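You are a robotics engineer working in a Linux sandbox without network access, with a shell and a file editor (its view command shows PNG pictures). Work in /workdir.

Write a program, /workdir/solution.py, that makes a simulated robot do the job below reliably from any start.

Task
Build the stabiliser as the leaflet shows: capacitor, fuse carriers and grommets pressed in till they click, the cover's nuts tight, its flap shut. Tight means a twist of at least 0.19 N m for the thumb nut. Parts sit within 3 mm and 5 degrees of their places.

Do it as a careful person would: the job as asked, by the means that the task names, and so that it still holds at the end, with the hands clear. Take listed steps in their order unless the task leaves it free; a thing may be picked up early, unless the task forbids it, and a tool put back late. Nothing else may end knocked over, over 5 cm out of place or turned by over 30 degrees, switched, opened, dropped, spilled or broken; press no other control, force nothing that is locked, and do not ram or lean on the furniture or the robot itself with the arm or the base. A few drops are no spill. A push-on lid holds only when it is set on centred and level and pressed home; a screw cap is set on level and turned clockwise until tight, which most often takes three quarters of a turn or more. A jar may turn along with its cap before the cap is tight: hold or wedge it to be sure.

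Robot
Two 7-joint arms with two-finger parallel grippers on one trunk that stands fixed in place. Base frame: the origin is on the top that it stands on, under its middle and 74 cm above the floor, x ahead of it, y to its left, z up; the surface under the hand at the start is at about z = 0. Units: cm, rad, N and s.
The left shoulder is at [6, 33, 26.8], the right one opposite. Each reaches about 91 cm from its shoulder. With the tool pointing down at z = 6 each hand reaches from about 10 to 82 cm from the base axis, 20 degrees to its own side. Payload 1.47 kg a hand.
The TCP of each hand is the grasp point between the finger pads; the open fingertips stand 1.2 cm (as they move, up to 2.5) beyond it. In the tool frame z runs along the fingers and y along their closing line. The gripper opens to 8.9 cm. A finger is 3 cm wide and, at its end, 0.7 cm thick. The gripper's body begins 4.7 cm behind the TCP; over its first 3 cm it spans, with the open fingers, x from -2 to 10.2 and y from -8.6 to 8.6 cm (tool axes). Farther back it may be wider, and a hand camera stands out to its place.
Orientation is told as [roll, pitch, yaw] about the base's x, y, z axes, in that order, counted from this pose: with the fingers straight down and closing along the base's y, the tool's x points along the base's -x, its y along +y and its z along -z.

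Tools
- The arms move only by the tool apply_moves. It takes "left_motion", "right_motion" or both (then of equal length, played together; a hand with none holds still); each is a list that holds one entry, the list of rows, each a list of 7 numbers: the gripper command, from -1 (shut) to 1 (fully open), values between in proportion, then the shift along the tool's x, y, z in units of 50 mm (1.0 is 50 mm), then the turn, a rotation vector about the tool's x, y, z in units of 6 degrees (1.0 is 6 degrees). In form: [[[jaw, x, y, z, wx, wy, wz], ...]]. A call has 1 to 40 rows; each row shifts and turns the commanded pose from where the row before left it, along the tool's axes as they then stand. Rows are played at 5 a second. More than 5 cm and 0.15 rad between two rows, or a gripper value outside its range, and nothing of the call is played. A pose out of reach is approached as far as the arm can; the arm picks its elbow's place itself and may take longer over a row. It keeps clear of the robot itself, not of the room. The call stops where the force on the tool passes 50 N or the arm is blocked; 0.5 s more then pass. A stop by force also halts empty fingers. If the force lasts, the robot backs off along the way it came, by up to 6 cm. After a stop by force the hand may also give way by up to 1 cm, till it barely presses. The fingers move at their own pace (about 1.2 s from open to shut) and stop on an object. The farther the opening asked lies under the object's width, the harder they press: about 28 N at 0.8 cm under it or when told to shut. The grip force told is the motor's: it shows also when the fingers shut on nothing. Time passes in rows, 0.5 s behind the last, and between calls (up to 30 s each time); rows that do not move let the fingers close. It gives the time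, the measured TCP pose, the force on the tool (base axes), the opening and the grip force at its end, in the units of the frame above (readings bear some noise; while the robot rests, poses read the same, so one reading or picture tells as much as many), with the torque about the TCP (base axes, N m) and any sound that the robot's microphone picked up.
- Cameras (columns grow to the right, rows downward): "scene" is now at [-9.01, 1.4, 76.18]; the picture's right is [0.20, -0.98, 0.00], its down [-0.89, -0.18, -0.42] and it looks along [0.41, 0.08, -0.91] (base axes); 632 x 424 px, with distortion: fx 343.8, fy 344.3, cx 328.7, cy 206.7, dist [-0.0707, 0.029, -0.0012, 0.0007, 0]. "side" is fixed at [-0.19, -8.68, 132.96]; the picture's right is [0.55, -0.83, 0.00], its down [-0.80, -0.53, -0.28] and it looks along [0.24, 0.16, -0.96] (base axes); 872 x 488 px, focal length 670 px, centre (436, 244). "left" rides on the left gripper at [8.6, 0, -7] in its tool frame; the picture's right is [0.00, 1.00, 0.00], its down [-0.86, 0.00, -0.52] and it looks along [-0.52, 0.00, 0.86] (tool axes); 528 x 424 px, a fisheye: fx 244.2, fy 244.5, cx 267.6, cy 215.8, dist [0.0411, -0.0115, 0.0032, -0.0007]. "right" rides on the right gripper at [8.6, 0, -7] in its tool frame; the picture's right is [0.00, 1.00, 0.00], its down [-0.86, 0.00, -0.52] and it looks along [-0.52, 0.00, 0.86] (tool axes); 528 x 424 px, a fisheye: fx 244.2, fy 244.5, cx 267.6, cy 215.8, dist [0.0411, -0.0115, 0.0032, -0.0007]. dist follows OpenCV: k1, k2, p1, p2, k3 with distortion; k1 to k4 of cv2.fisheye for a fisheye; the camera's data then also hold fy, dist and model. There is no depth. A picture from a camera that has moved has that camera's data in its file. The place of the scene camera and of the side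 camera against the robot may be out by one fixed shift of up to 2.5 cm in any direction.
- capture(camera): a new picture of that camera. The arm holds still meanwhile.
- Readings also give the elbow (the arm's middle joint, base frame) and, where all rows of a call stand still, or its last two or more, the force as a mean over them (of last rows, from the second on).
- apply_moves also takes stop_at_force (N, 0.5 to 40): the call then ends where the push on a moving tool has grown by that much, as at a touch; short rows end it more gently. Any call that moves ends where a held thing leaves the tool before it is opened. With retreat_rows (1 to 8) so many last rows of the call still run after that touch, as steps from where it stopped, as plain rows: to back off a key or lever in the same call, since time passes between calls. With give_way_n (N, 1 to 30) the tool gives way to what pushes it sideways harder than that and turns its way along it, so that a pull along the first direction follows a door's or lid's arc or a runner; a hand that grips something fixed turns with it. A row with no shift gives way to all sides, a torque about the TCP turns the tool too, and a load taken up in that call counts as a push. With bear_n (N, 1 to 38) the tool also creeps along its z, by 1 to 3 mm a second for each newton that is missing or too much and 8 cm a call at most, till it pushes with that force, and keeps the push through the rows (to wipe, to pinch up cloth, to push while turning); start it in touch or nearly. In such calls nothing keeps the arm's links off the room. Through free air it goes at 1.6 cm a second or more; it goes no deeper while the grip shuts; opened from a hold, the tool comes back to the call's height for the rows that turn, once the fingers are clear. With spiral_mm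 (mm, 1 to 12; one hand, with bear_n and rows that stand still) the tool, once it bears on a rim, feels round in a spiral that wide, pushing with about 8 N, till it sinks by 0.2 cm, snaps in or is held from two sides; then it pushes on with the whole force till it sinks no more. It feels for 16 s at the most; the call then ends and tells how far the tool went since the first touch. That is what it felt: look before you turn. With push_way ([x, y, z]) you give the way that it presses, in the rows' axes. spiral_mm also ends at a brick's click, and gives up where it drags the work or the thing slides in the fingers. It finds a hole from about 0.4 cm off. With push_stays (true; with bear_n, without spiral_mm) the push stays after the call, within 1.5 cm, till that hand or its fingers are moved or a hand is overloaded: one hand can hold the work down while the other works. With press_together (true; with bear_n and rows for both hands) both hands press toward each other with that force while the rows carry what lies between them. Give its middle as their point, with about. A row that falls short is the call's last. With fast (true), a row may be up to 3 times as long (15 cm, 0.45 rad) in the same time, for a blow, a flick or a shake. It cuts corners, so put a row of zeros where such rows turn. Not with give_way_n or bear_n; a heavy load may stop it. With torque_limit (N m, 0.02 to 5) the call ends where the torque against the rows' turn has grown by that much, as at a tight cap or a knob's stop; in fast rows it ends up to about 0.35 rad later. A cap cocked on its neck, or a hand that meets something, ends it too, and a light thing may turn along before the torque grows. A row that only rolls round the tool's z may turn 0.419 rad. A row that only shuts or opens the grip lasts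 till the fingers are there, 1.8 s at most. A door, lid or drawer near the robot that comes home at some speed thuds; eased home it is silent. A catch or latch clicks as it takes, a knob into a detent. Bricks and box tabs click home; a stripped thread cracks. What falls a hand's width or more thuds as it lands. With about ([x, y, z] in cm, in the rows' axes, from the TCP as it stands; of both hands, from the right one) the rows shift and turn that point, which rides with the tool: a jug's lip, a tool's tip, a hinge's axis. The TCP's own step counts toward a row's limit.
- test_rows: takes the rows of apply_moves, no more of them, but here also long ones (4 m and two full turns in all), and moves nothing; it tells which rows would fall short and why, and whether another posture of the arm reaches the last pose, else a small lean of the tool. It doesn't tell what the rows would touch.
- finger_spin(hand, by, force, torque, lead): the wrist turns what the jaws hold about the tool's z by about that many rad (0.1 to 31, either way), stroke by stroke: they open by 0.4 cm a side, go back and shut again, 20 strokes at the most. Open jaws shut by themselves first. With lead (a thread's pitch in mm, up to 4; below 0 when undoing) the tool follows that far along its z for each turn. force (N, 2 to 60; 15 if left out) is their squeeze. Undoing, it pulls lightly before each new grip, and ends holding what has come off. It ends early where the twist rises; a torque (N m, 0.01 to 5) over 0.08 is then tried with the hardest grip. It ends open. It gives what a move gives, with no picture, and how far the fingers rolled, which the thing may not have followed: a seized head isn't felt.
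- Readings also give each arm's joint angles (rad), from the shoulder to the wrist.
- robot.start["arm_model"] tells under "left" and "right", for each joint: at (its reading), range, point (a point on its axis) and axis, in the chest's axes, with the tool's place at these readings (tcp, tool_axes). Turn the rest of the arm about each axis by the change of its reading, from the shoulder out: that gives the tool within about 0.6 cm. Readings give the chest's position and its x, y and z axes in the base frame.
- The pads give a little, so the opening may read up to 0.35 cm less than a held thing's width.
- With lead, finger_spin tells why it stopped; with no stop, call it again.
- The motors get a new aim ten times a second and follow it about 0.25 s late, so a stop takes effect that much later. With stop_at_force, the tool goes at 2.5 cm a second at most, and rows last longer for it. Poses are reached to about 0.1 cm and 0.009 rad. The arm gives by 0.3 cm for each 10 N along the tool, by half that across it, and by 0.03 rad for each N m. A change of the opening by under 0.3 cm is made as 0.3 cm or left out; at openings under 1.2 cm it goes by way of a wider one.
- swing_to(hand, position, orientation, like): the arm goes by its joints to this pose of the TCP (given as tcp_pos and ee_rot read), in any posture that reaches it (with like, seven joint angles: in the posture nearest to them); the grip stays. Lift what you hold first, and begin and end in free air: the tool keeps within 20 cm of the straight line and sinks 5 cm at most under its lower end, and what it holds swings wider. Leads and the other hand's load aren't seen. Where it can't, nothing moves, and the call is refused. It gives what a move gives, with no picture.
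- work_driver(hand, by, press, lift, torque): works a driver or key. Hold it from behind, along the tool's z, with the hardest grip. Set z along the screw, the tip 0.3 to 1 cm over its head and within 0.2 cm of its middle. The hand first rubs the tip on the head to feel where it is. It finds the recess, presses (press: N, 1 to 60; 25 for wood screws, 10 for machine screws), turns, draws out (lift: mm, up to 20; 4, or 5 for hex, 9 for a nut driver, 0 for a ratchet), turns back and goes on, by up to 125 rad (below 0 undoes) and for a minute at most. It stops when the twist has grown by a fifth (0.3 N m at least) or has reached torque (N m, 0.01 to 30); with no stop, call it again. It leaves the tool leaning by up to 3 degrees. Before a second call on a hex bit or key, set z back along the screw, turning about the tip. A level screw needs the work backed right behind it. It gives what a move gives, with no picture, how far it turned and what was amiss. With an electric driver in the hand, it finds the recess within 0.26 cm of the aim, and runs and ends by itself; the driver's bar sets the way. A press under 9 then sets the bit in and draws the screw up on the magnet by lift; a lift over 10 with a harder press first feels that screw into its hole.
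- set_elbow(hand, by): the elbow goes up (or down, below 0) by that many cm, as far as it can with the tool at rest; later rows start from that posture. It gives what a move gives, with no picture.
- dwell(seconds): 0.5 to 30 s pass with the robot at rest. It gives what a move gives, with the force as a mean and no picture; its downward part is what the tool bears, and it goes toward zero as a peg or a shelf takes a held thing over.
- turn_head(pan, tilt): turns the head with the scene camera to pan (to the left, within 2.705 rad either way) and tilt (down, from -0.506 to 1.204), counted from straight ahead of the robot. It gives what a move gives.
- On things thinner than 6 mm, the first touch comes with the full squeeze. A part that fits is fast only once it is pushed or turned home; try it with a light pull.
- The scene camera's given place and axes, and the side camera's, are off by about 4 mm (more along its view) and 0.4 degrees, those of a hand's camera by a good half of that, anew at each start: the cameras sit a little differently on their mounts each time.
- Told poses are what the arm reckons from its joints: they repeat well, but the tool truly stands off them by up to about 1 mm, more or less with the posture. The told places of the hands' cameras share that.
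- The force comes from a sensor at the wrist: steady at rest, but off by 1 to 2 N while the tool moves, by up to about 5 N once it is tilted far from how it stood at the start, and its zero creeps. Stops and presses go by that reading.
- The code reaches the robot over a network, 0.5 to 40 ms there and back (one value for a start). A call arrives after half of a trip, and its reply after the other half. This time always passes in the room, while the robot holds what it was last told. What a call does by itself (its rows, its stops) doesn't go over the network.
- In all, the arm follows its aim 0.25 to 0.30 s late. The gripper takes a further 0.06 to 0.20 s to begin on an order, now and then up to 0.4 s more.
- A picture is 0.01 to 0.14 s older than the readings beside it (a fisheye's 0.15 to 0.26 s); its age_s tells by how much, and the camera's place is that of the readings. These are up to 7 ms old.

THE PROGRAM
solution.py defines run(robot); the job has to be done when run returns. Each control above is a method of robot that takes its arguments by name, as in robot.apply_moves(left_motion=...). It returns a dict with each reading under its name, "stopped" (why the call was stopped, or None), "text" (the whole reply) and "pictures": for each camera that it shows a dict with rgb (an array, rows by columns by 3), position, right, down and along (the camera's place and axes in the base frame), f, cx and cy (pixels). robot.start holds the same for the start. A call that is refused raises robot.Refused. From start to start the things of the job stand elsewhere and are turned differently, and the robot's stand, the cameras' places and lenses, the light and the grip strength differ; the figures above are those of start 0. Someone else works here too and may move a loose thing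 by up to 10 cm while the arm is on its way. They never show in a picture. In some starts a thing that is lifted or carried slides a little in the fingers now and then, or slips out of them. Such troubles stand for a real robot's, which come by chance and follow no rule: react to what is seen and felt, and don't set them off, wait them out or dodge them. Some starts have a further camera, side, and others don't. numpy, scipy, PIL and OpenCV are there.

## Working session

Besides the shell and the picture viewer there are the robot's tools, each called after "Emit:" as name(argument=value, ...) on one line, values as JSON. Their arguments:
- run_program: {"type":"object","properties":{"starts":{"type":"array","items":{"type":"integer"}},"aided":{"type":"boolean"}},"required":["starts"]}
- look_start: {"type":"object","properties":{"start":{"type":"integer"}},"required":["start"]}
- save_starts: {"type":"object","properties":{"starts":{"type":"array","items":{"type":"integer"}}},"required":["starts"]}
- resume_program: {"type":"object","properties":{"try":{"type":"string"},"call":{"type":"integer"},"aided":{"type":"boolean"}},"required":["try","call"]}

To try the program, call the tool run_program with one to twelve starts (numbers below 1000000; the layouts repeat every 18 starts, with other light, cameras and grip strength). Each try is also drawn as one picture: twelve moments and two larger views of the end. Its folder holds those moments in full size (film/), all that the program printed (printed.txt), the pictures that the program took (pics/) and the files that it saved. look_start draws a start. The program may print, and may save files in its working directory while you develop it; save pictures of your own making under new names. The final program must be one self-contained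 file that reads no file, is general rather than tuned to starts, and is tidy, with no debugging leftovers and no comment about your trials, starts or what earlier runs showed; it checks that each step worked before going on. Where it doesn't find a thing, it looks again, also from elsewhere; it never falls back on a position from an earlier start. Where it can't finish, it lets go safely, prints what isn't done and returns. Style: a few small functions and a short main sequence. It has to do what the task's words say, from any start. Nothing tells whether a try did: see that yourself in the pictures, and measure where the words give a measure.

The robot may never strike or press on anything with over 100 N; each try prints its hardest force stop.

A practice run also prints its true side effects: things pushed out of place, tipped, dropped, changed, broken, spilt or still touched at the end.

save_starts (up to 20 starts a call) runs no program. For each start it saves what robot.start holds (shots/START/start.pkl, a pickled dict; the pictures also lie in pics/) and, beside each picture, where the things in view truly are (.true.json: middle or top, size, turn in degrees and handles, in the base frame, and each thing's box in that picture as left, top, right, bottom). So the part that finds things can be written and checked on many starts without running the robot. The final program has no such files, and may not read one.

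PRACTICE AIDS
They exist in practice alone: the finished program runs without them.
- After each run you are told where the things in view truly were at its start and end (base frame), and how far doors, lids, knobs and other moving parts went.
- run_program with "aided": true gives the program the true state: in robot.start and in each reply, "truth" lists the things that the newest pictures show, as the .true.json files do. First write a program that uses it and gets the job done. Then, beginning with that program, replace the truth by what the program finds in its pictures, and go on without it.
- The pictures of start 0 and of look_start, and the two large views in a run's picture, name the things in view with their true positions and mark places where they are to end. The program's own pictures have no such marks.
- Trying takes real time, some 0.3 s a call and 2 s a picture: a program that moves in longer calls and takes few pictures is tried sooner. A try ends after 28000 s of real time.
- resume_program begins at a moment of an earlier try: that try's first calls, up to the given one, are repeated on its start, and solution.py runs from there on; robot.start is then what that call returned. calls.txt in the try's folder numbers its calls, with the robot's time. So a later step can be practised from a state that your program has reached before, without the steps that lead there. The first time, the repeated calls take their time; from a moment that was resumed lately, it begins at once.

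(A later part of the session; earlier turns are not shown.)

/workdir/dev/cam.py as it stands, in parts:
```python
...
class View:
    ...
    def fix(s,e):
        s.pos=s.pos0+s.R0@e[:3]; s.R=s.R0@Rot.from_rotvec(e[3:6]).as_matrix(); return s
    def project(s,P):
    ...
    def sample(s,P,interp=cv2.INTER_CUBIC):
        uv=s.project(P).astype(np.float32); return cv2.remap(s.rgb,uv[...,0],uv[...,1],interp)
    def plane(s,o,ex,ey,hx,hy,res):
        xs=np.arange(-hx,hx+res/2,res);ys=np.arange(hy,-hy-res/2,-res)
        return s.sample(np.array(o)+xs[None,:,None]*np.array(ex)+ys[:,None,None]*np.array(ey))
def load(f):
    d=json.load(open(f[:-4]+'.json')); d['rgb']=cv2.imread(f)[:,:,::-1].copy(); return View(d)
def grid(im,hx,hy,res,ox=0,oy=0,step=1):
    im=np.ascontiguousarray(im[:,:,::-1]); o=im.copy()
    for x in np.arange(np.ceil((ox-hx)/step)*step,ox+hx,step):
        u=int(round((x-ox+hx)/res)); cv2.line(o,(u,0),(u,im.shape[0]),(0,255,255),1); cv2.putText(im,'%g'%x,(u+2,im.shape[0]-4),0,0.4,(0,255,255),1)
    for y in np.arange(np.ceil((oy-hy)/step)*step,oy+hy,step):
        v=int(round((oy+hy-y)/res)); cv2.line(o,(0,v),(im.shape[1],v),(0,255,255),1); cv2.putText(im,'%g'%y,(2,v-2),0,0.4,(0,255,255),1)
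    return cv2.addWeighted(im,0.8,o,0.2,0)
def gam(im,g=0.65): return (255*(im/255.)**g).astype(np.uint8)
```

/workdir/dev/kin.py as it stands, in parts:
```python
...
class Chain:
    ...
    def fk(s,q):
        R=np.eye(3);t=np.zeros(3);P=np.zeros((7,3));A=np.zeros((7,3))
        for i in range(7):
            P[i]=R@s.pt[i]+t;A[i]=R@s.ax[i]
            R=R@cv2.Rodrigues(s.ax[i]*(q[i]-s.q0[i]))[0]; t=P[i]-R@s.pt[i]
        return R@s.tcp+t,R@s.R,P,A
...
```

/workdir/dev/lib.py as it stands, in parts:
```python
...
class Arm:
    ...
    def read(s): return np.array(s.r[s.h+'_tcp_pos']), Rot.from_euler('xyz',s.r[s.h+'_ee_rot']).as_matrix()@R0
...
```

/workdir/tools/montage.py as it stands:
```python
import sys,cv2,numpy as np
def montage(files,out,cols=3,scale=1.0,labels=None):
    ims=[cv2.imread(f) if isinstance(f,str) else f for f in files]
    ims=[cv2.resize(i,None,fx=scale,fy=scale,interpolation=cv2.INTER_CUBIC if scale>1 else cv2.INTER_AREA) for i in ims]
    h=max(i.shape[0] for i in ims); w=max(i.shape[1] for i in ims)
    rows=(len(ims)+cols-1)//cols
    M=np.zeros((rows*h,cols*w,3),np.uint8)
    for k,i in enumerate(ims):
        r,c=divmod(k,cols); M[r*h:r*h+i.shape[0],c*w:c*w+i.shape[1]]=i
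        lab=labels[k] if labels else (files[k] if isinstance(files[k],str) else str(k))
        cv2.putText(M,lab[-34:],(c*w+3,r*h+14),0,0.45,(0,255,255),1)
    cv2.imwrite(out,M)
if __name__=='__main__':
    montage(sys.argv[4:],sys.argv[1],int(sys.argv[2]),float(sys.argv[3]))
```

View /workdir/v/m.png

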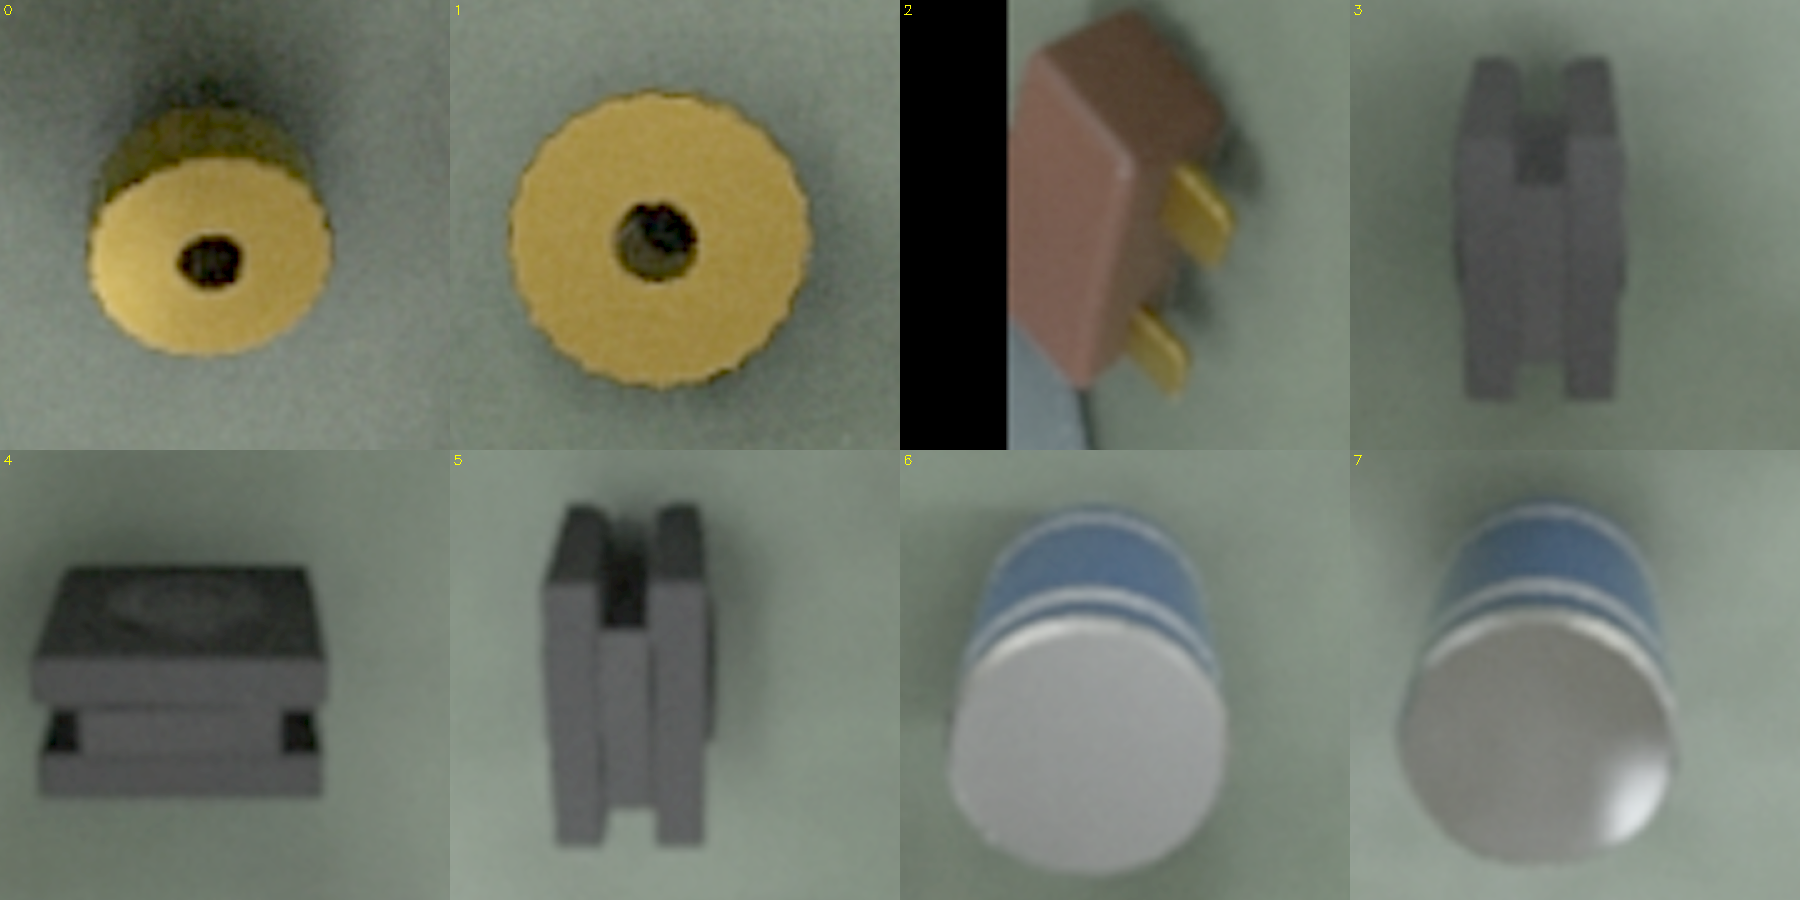

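```bash
cd /workdir
python - <<'E'
import sys; sys.path[:0]=['dev','tools']
from meas import *
from kin import Chain
import pickle
st=pickle.load(open('shots/0/start.pkl','rb'))
for h in ('left','right'):
    p,R,P,A=Chain(st,h).fk(np.zeros(7)); print(h,p,'\n',R,'\n',np.c_[P,A])
for s in range(18):
    st=pickle.load(open(f'shots/{s}/start.pkl','rb')); print(s,st['chest position'],st['chest axes'][0],st['right_joint angles'],st['right_elbow'],st['head pan, tilt'], np.round(st['pictures']['scene']['position'],1), round(st['pictures']['scene']['f']), round(st['pictures']['left']['f']))
E
ls runs/009_start7/film; python -c "
import cv2,glob
for f in sorted(glob.glob('/workdir/runs/009_start7/film/*'))[:3]: print(f,cv2.imread(f).shape if f.endswith('png') or f.endswith('jpg') else '')"
```

```text
left [ -4.097  33.005 115.035] 
 [[-1. -0.  0.]
 [ 0. -1. -0.]
 [ 0. -0.  1.]] 
 [[  6.     33.     26.81    0.      0.     -1.   ]
 [  6.     33.     26.81    0.      1.      0.   ]
 [  6.006  32.999  56.115   0.     -0.     -1.   ]
 [ 11.25   32.998  56.11    0.      1.     -0.   ]
 [  3.5    32.996  90.357  -0.     -0.     -1.   ]
 [  3.5    32.996  90.357   0.      1.      0.   ]
 [ -4.101  33.    100.055  -0.      0.     -1.   ]]
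right [ -4.096 -32.999 115.044] 
 [[-1. -0.  0.]
 [ 0. -1.  0.]
 [ 0.  0.  1.]] 
 [[  6.    -33.     26.81    0.      0.      1.   ]
 [  6.    -33.     26.81   -0.      1.      0.   ]
 [  6.004 -32.998  56.111  -0.     -0.      1.   ]
 [ 11.252 -32.996  56.115   0.      1.      0.   ]
 [  3.51  -33.002  90.365   0.      0.      1.   ]
 [  3.51  -33.002  90.365   0.      1.     -0.   ]
 [ -4.092 -33.001 100.064   0.      0.      1.   ]]
0 [0.0, 0.0, 26.81] [1.0, 0.0004, 0.0] [0.757, 0.052, 0.087, 1.799, -0.005, 1.29, -2.299] [10.61, -28.01, 55.8] [0.199, 1.14] [-9.   1.4 76.2] 344 244
1 [0.0, 0.01, 26.8] [1.0, 0.0, 0.0] [0.7, 0.264, 0.075, 1.592, -0.021, 1.286, -2.365] [15.51, -24.51, 53.71] [0.07, 1.11] [-8.6  0.5 76.4] 355 244
2 [-0.0, -0.01, 26.79] [1.0, 0.0004, 0.0] [1.058, -0.393, -0.38, 2.061, -0.145, 1.449, -2.419] [4.4, -39.79, 55.72] [-0.234, 1.061] [-8.4 -1.8 76.8] 339 244
3 [-0.02, 0.01, 26.79] [1.0, 0.0004, 0.0] [0.623, -0.147, 0.082, 2.016, 0.014, 1.272, -2.438] [6.5, -32.09, 56.61] [0.028, 1.168] [-9.1  0.2 76. ] 262 244
4 [-0.0, -0.0, 26.8] [1.0, 0.0004, 0.0] [0.766, 0.063, 0.086, 1.707, -0.005, 1.372, -2.288] [10.81, -27.79, 55.71] [-0.106, 1.049] [-8.1 -0.8 76.9] 326 244
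5 [-0.0, 0.0, 26.8] [1.0, 0.0004, 0.0] [1.084, -0.667, -0.438, 2.217, -0.265, 1.545, -2.403] [1.29, -46.8, 52.79] [-0.087, 1.208] [-9.6 -0.6 75.7] 295 244
6 [-0.02, 0.0, 26.78] [1.0, 0.0, 0.0] [-1.059, -0.538, 0.443, 2.096, 0.222, 1.539, 2.463] [2.59, -22.41, 54.4] [-0.639, 1.086] [-9.9 -4.6 76.6] 282 244
7 [-0.01, 0.01, 26.79] [1.0, 0.0004, 0.0] [0.836, -0.297, -0.182, 2.105, -0.054, 1.326, -2.466] [4.3, -36.29, 56.3] [0.03, 1.065] [-8.2  0.2 76.7] 325 244
8 [0.0, 0.01, 26.78] [1.0, 0.0004, 0.0] [1.182, -0.599, -0.712, 2.272, -0.387, 1.363, -2.499] [4.21, -46.59, 53.2] [-0.056, 1.066] [-8.2 -0.4 76.7] 283 244
9 [0.02, 0.01, 26.81] [1.0, 0.0004, 0.0] [1.449, -0.382, -0.881, 2.105, -0.304, 1.302, -2.454] [9.08, -41.32, 55.19] [-0.175, 1.042] [-8.1 -1.4 76.9] 264 244
10 [0.0, 0.01, 26.79] [1.0, 0.0004, 0.0] [1.456, -0.485, -0.866, 2.091, -0.372, 1.393, -2.423] [8.8, -44.1, 54.3] [-0.405, 1.107] [-9.2 -2.9 76.4] 262 244
11 [-0.02, 0.01, 26.81] [1.0, 0.0004, 0.0] [1.023, -0.463, -0.37, 2.1, -0.162, 1.478, -2.438] [3.09, -41.39, 55.18] [-0.3, 1.061] [-8.5 -2.3 76.8] 338 244
12 [0.01, 0.01, 26.79] [1.0, 0.0004, 0.0] [0.038, 0.178, 0.459, 1.751, -0.084, 1.23, -2.623] [15.8, -30.3, 54.78] [-0.049, 0.991] [-7.6 -0.4 77.3] 279 244
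13 [-0.02, -0.0, 26.79] [1.0, 0.0, 0.0] [0.621, -0.168, 0.073, 2.025, 0.01, 1.283, -2.449] [5.99, -32.5, 56.59] [-0.054, 1.119] [-8.7 -0.4 76.3] 296 244
14 [0.0, -0.02, 26.79] [1.0, 0.0004, 0.0] [1.082, -0.627, -0.436, 2.208, -0.251, 1.517, -2.407] [1.7, -45.81, 53.31] [-0.232, 1.1] [-8.7 -1.7 76.5] 312 244
15 [-0.02, -0.0, 26.79] [1.0, 0.0, 0.0] [0.845, -0.365, -0.215, 2.143, -0.077, 1.356, -2.482] [3.12, -38.02, 55.98] [-0.138, 1.098] [-8.6 -1.  76.5] 338 244
16 [-0.02, 0.01, 26.8] [1.0, 0.0004, 0.0] [1.288, -0.78, -0.689, 2.112, -0.466, 1.67, -2.433] [4.32, -50.9, 50.49] [-0.234, 1.086] [-8.6 -1.8 76.6] 263 244
17 [-0.0, -0.01, 26.81] [1.0, 0.0004, 0.0] [1.15, -0.602, -0.661, 2.189, -0.358, 1.457, -2.52] [3.59, -46.41, 53.31] [-0.23, 1.134] [-9.  -1.6 76.2] 360 244
00_0s.png
01_12s.png
02_24s.png
03_30s.png
04_42s.png
05_56s.png
06_66s.png
07_78s.png
08_156s.png
09_166s.png
10_190s.png
11_203s.png
/workdir/runs/009_start7/film/00_0s.png (400, 640, 3)
/workdir/runs/009_start7/film/01_12s.png (400, 640, 3)
/workdir/runs/009_start7/film/02_24s.png (400, 640, 3)
```

```bash
mkdir -p /workdir/src; cd /workdir; cat > /tmp/ov.py <<'E'
import sys; sys.path[:0]=['dev','tools']
from meas import *
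from kin import Chain
import pickle
LINKS=[(0,(0,0,-22),(0,0,-14),5.5),(1,(0,0,-12),(0,-2,0),5.5),(2,(0,8,0),(0,6,12),5.3),(2,(0,6,12),(0,0,19),5.3),(3,(0,0,19),(5.2,2,29.3),5),
(4,(5.2,-8,29.3),(-1,-6,38),5.2),(4,(-1,-6,38),(-2.5,0,46),5),(5,(-2.5,0,46),(-2.5,6,63.5),4.6),(6,(-2.5,0,63.5),(-10.1,0,63.5),4.6),(6,(-10.1,0,60),(-10.1,0,71),4.4)]
def frames(c,q):
    out=[(np.eye(3),np.zeros(3))];R=np.eye(3);t=np.zeros(3)
    for i in range(7):
        P=R@c.pt[i]+t; R=R@cv2.Rodrigues(c.ax[i]*(q[i]-c.q0[i]))[0]; t=P-R@c.pt[i]; out.append((R,t))
    return out
ims=[]
for s in (1,3,7,9,6,16):
  st=pickle.load(open(f'shots/{s}/start.pkl','rb'))
  for cam in ('side',):
    v=View(st['pictures'][cam]); im=v.rgb[:,:,::-1].copy()
    for h in('left','right'):
        c=Chain(st,h);F0=frames(c,np.zeros(7))
        for k,a,b,r in LINKS:
            R,t=F0[k]
            for p in np.linspace(a,b,4):
                P=R.T@(p+c.pt[0]-t); uv=v.project(P); rr=np.linalg.norm(v.project(P+r*v.R[:,0])-uv)
                cv2.circle(im,tuple(int(x) for x in uv),int(rr),[(0,0,255),(255,0,0),(0,160,0)][k%3],1,cv2.LINE_AA)
    ims.append(im)
montage(ims,'v/m.png',2,1)
E
python /tmp/ov.py
```

```text
(no output)
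```

View /workdir/v/m.png

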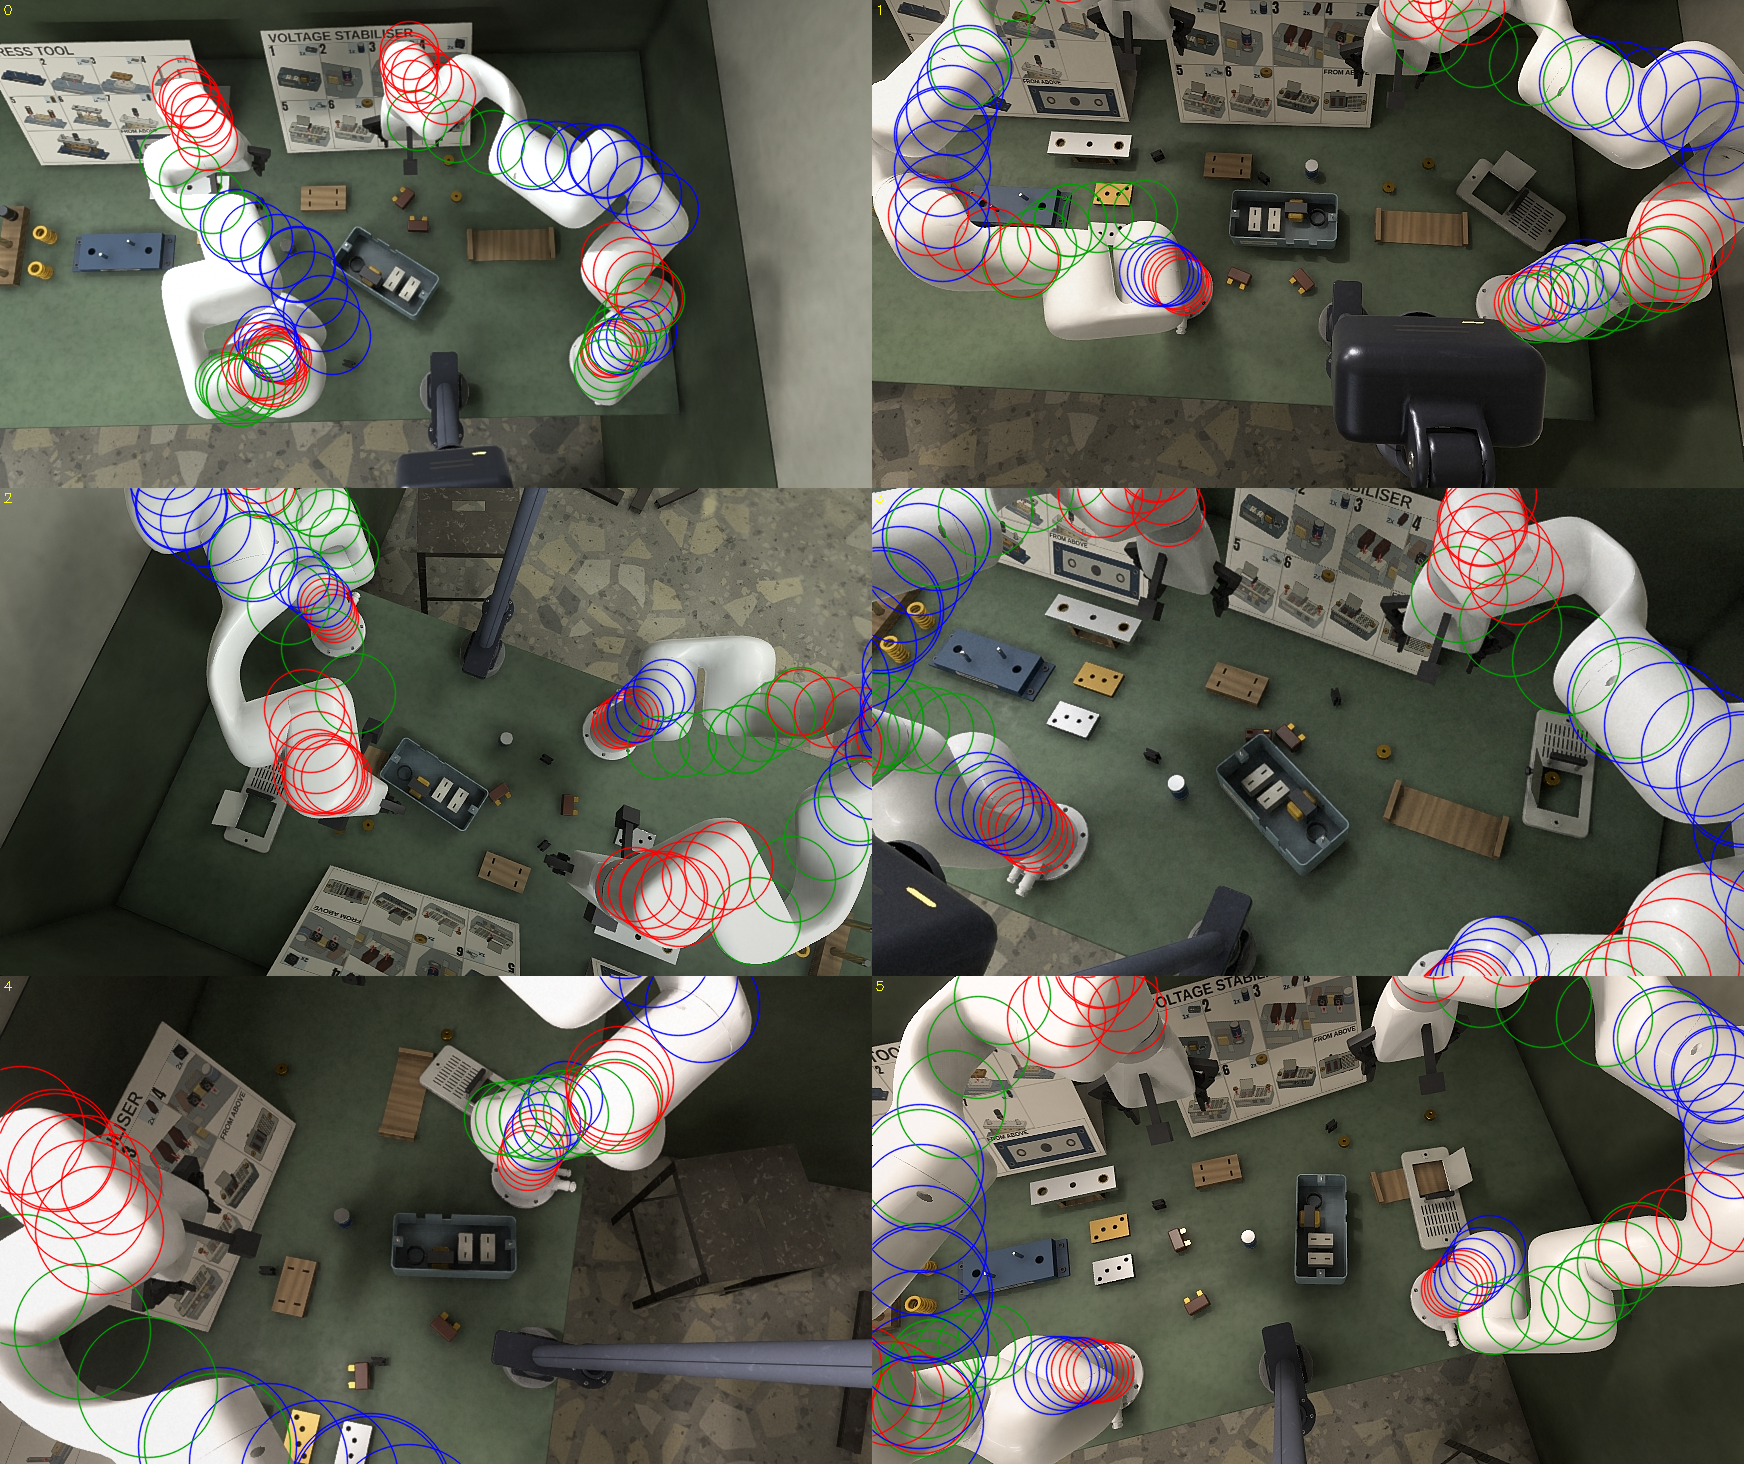

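```bash
cd /workdir; python -c "
import json;d=json.load(open('shots/0/pics/000_scene.true.json'));print({k:v for k,v in d.items() if k!='things'});print(d['things'][:3])"; cat > /tmp/ov2.py <<'E'
import sys; sys.path[:0]=['dev','tools']
from meas import *
from kin import Chain
import pickle
exec(open('/tmp/ov.py').read().split('ims=[]')[0].split('import pickle')[1])
data=[]
for s in range(18):
  st=pickle.load(open(f'shots/{s}/start.pkl','rb'))
  for cam in ('side','scene'):
    v=View(st['pictures'][cam]); T=[t for t in json.load(open(f'shots/{s}/pics/000_{cam}.true.json'))['things'] if t['name'] in('thumb nut','cable grommet','capacitor','die plate','stripper plate')]
    key=[k for k in T[0] if 'box' in k][0]
    P=np.array([t['centre'] for t in T]);uv=np.array([np.reshape(t[key],(2,2)).mean(0) for t in T])
    r=least_squares(lambda e:np.r_[(v.fix(e).project(P)-uv).ravel(),e[:3]*.3,e[3:]*100],np.zeros(6),loss='soft_l1'); v.fix(r.x)
    g=cv2.GaussianBlur(v.rgb.astype(np.float32),(0,0),1)
    # green = certainly not arm
    ref=np.median(v.sample(np.mgrid[10:45:1.,-30:30:1.,0:1].reshape(3,35,60).transpose(1,2,0)).reshape(-1,3),0)
    c=np.log(g+3)-np.log(ref+3); gr=c[...,1]-(c[...,0]+c[...,2])/2
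    m=(gr>-.09)|(g.mean(2)<35)
    data.append((st,v,m))
out=[]
ranges={1:(-14,8),2:(-8,24),3:(14,38),4:(22,52),5:(40,72),6:(55,78)}
S=np.zeros((200,90,90))
for k in range(1,7):
    G=np.mgrid[-20:20:.5,-20:20:.5,ranges[k][0]:ranges[k][1]:.5]; sh=G.shape[1:]; G=G.reshape(3,-1).T
    bad=np.zeros(len(G));seen=np.zeros(len(G))
    for st,v,m in data:
        for h in('left','right'):
            c=Chain(st,h);R,t=frames(c,np.zeros(7))[k]
            P=(G*[1,-1 if h=='left' else 1,1]+c.pt[0]-t)@R
            q=(P-v.pos)@v.R; uv=np.round(v.project(P)).astype(int); ok=(uv[:,0]>=0)&(uv[:,0]<m.shape[1])&(uv[:,1]>=0)&(uv[:,1]<m.shape[0])&(np.hypot(q[:,0],q[:,1])<1.4*q[:,2])
            seen+=ok; bad[ok]+=m[uv[ok,1],uv[ok,0]]
    occ=((bad<=.04*seen+1)&(seen>8)).reshape(sh)
    ims=[]
    for ax in (1,0):
        im=(np.clip(occ.sum(ax)*10,0,255)).astype(np.uint8).T[::-1]; im=cv2.cvtColor(cv2.resize(im,None,fx=5,fy=5,interpolation=0),cv2.COLOR_GRAY2BGR)
        ims.append(grid(im,20,(ranges[k][1]-ranges[k][0])/2,.1,0,sum(ranges[k])/2,5))
    out+=ims
montage(out,'v/m.png',4,1,labels=[f'link{k} {a}' for k in range(1,7) for a in 'xy'])
E
python /tmp/ov2.py
```

```text
{'time_s': 0.0}
[{'name': 'stabiliser case', 'centre': [29.7, 15.8, 4.1], 'size': [21.4, 10.0, 8.2], 'yaw': -96.0, 'tilt': 0, 'foot_top_z': [0.0, 8.2], 'box': [256, 143, 351, 210]}, {'name': 'painted cover', 'centre': [26.4, -23.3, 3.3], 'size': [10.5, 22.0, 4.2], 'yaw': -98.0, 'tilt': 9, 'foot_top_z': [0.0, 6.6], 'box': [430, 177, 490, 268]}, {'name': 'capacitor', 'centre': [30.5, 32.0, 2.3], 'size': [2.8, 2.8, 4.5], 'yaw': -99.0, 'tilt': 0, 'foot_top_z': [0.0, 4.5], 'box': [237, 157, 251, 174]}]Traceback (most recent call last):
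  File "/tmp/ov2.py", line 12, in <module>
    P=np.array([t['centre'] for t in T]);uv=np.array([np.reshape(t[key],(2,2)).mean(0) for t in T])
                                                                 ~^^^^^
KeyError: 'box'
```

View /workdir/v/m.png

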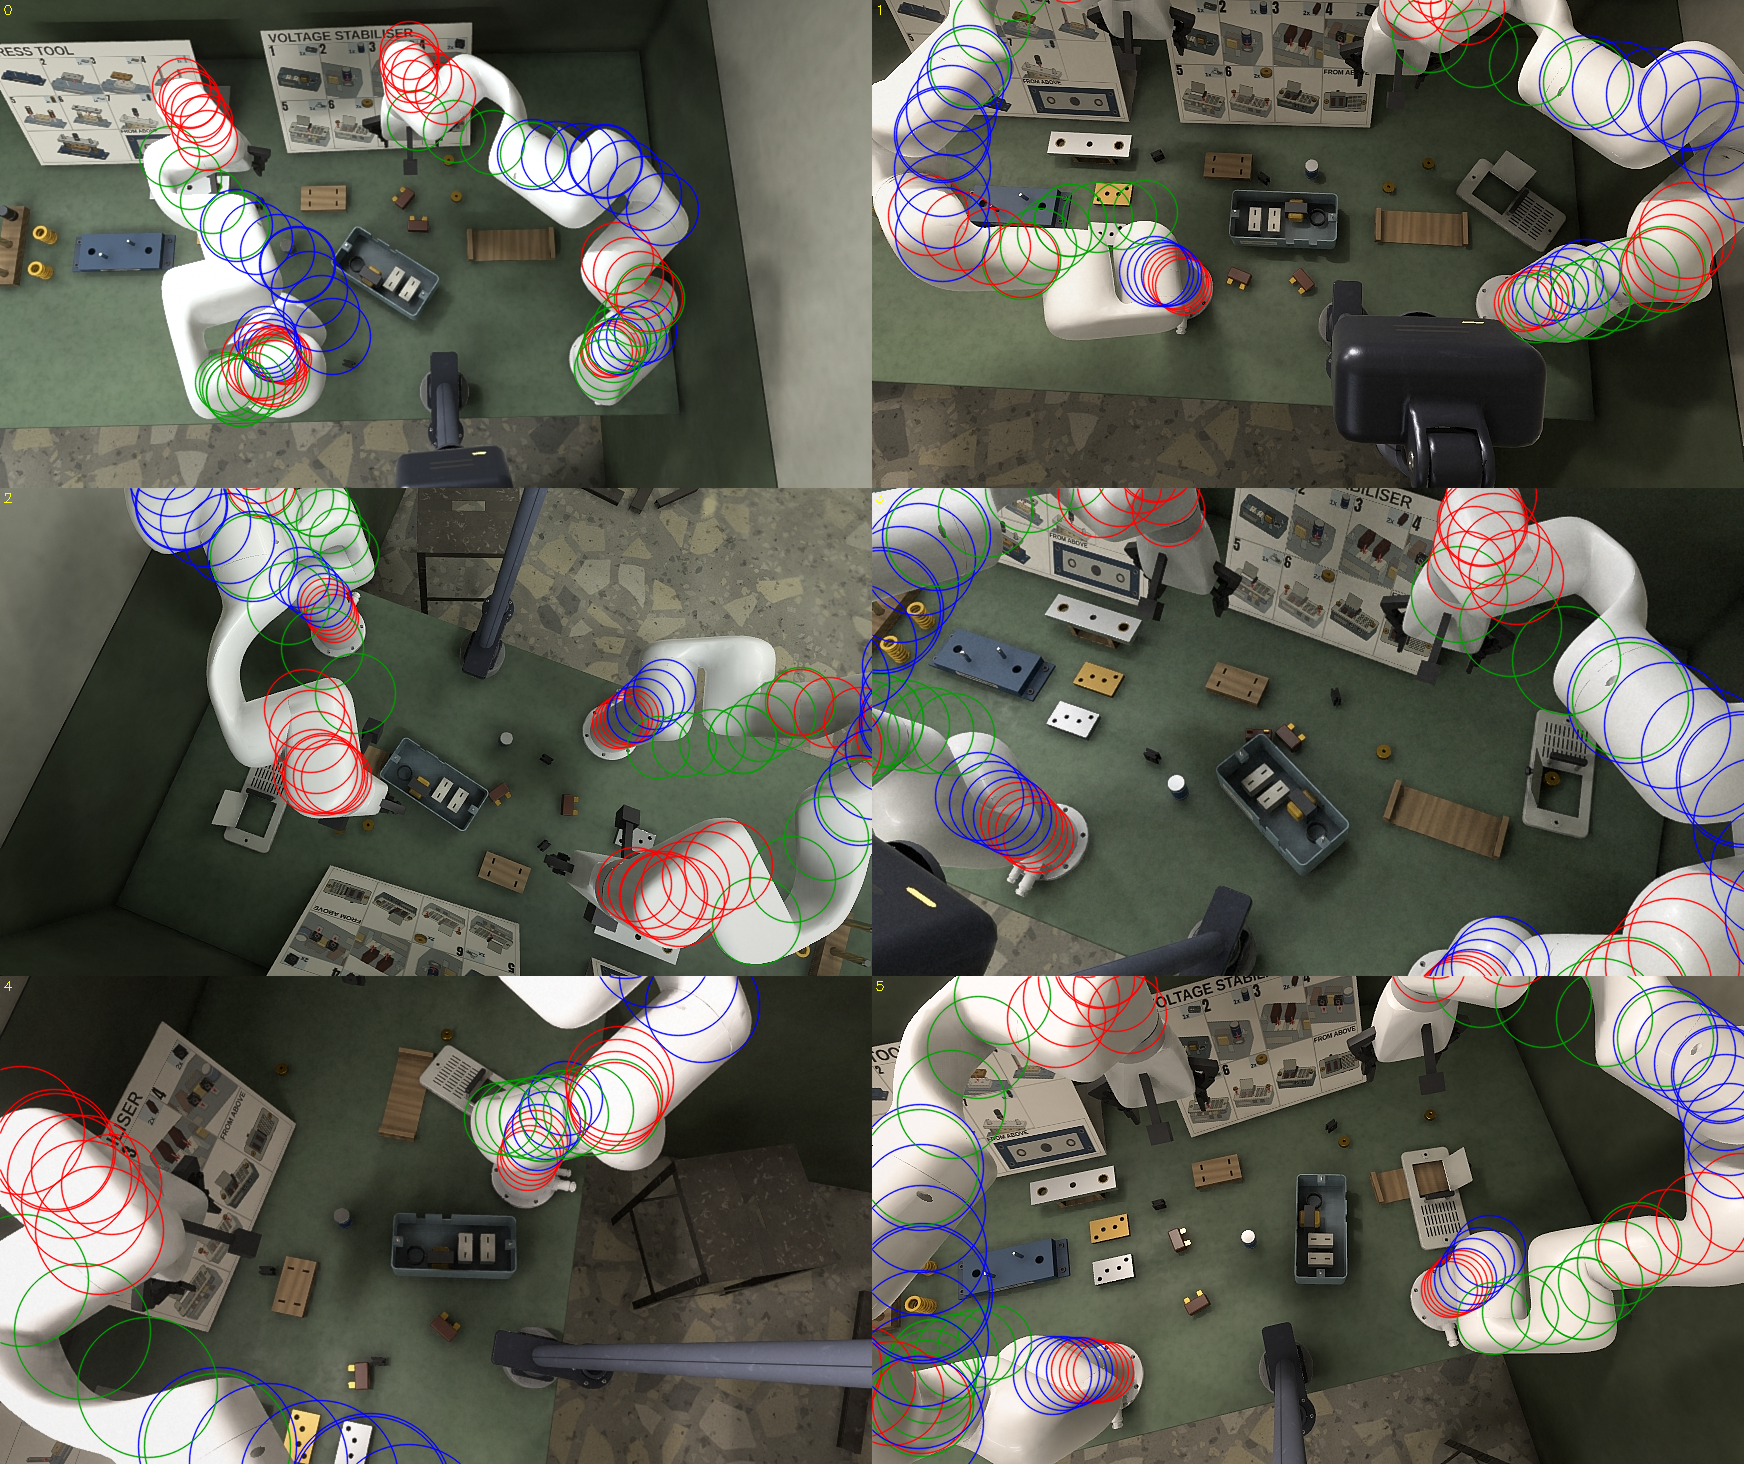

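```bash
cd /workdir; sed -i "s/'stripper plate')\]/'stripper plate') and 'box' in t]/" /tmp/ov2.py; python /tmp/ov2.py && echo ok
```

```text
ok/tmp/ov2.py:30: RuntimeWarning: invalid value encountered in cast
  q=(P-v.pos)@v.R; uv=np.round(v.project(P)).astype(int); ok=(uv[:,0]>=0)&(uv[:,0]<m.shape[1])&(uv[:,1]>=0)&(uv[:,1]<m.shape[0])&(np.hypot(q[:,0],q[:,1])<1.4*q[:,2])
```

View /workdir/v/m.png

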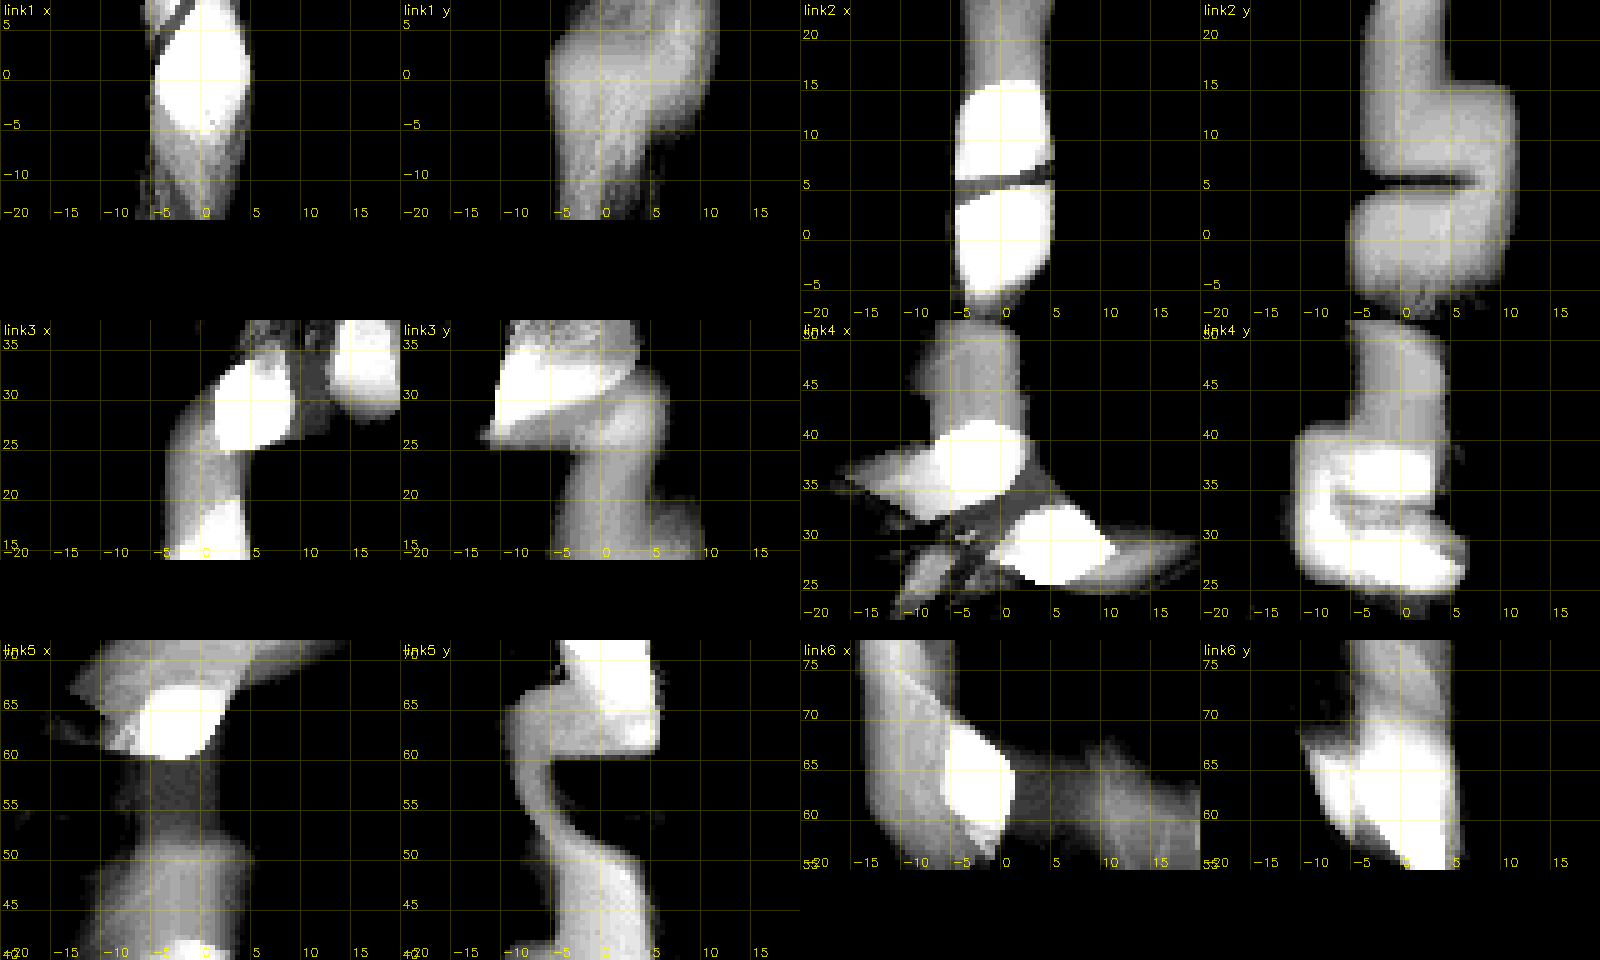

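```bash
cd /workdir; python - <<'E'
import sys; sys.path[:0]=['dev','tools']
from meas import *
import pickle
ims=[]
for s in range(18):
    st=pickle.load(open(f'shots/{s}/start.pkl','rb')); v=View(st['pictures']['scene'])
    im=gam(v.plane([45,-62,0],[1,0,0],[0,1,0],55,32,.3),.5)
    ims.append(grid(im,55,32,.3,45,-62,20))
montage(ims,'v/m.png',5,1)
E
```

```text
(no output)
```

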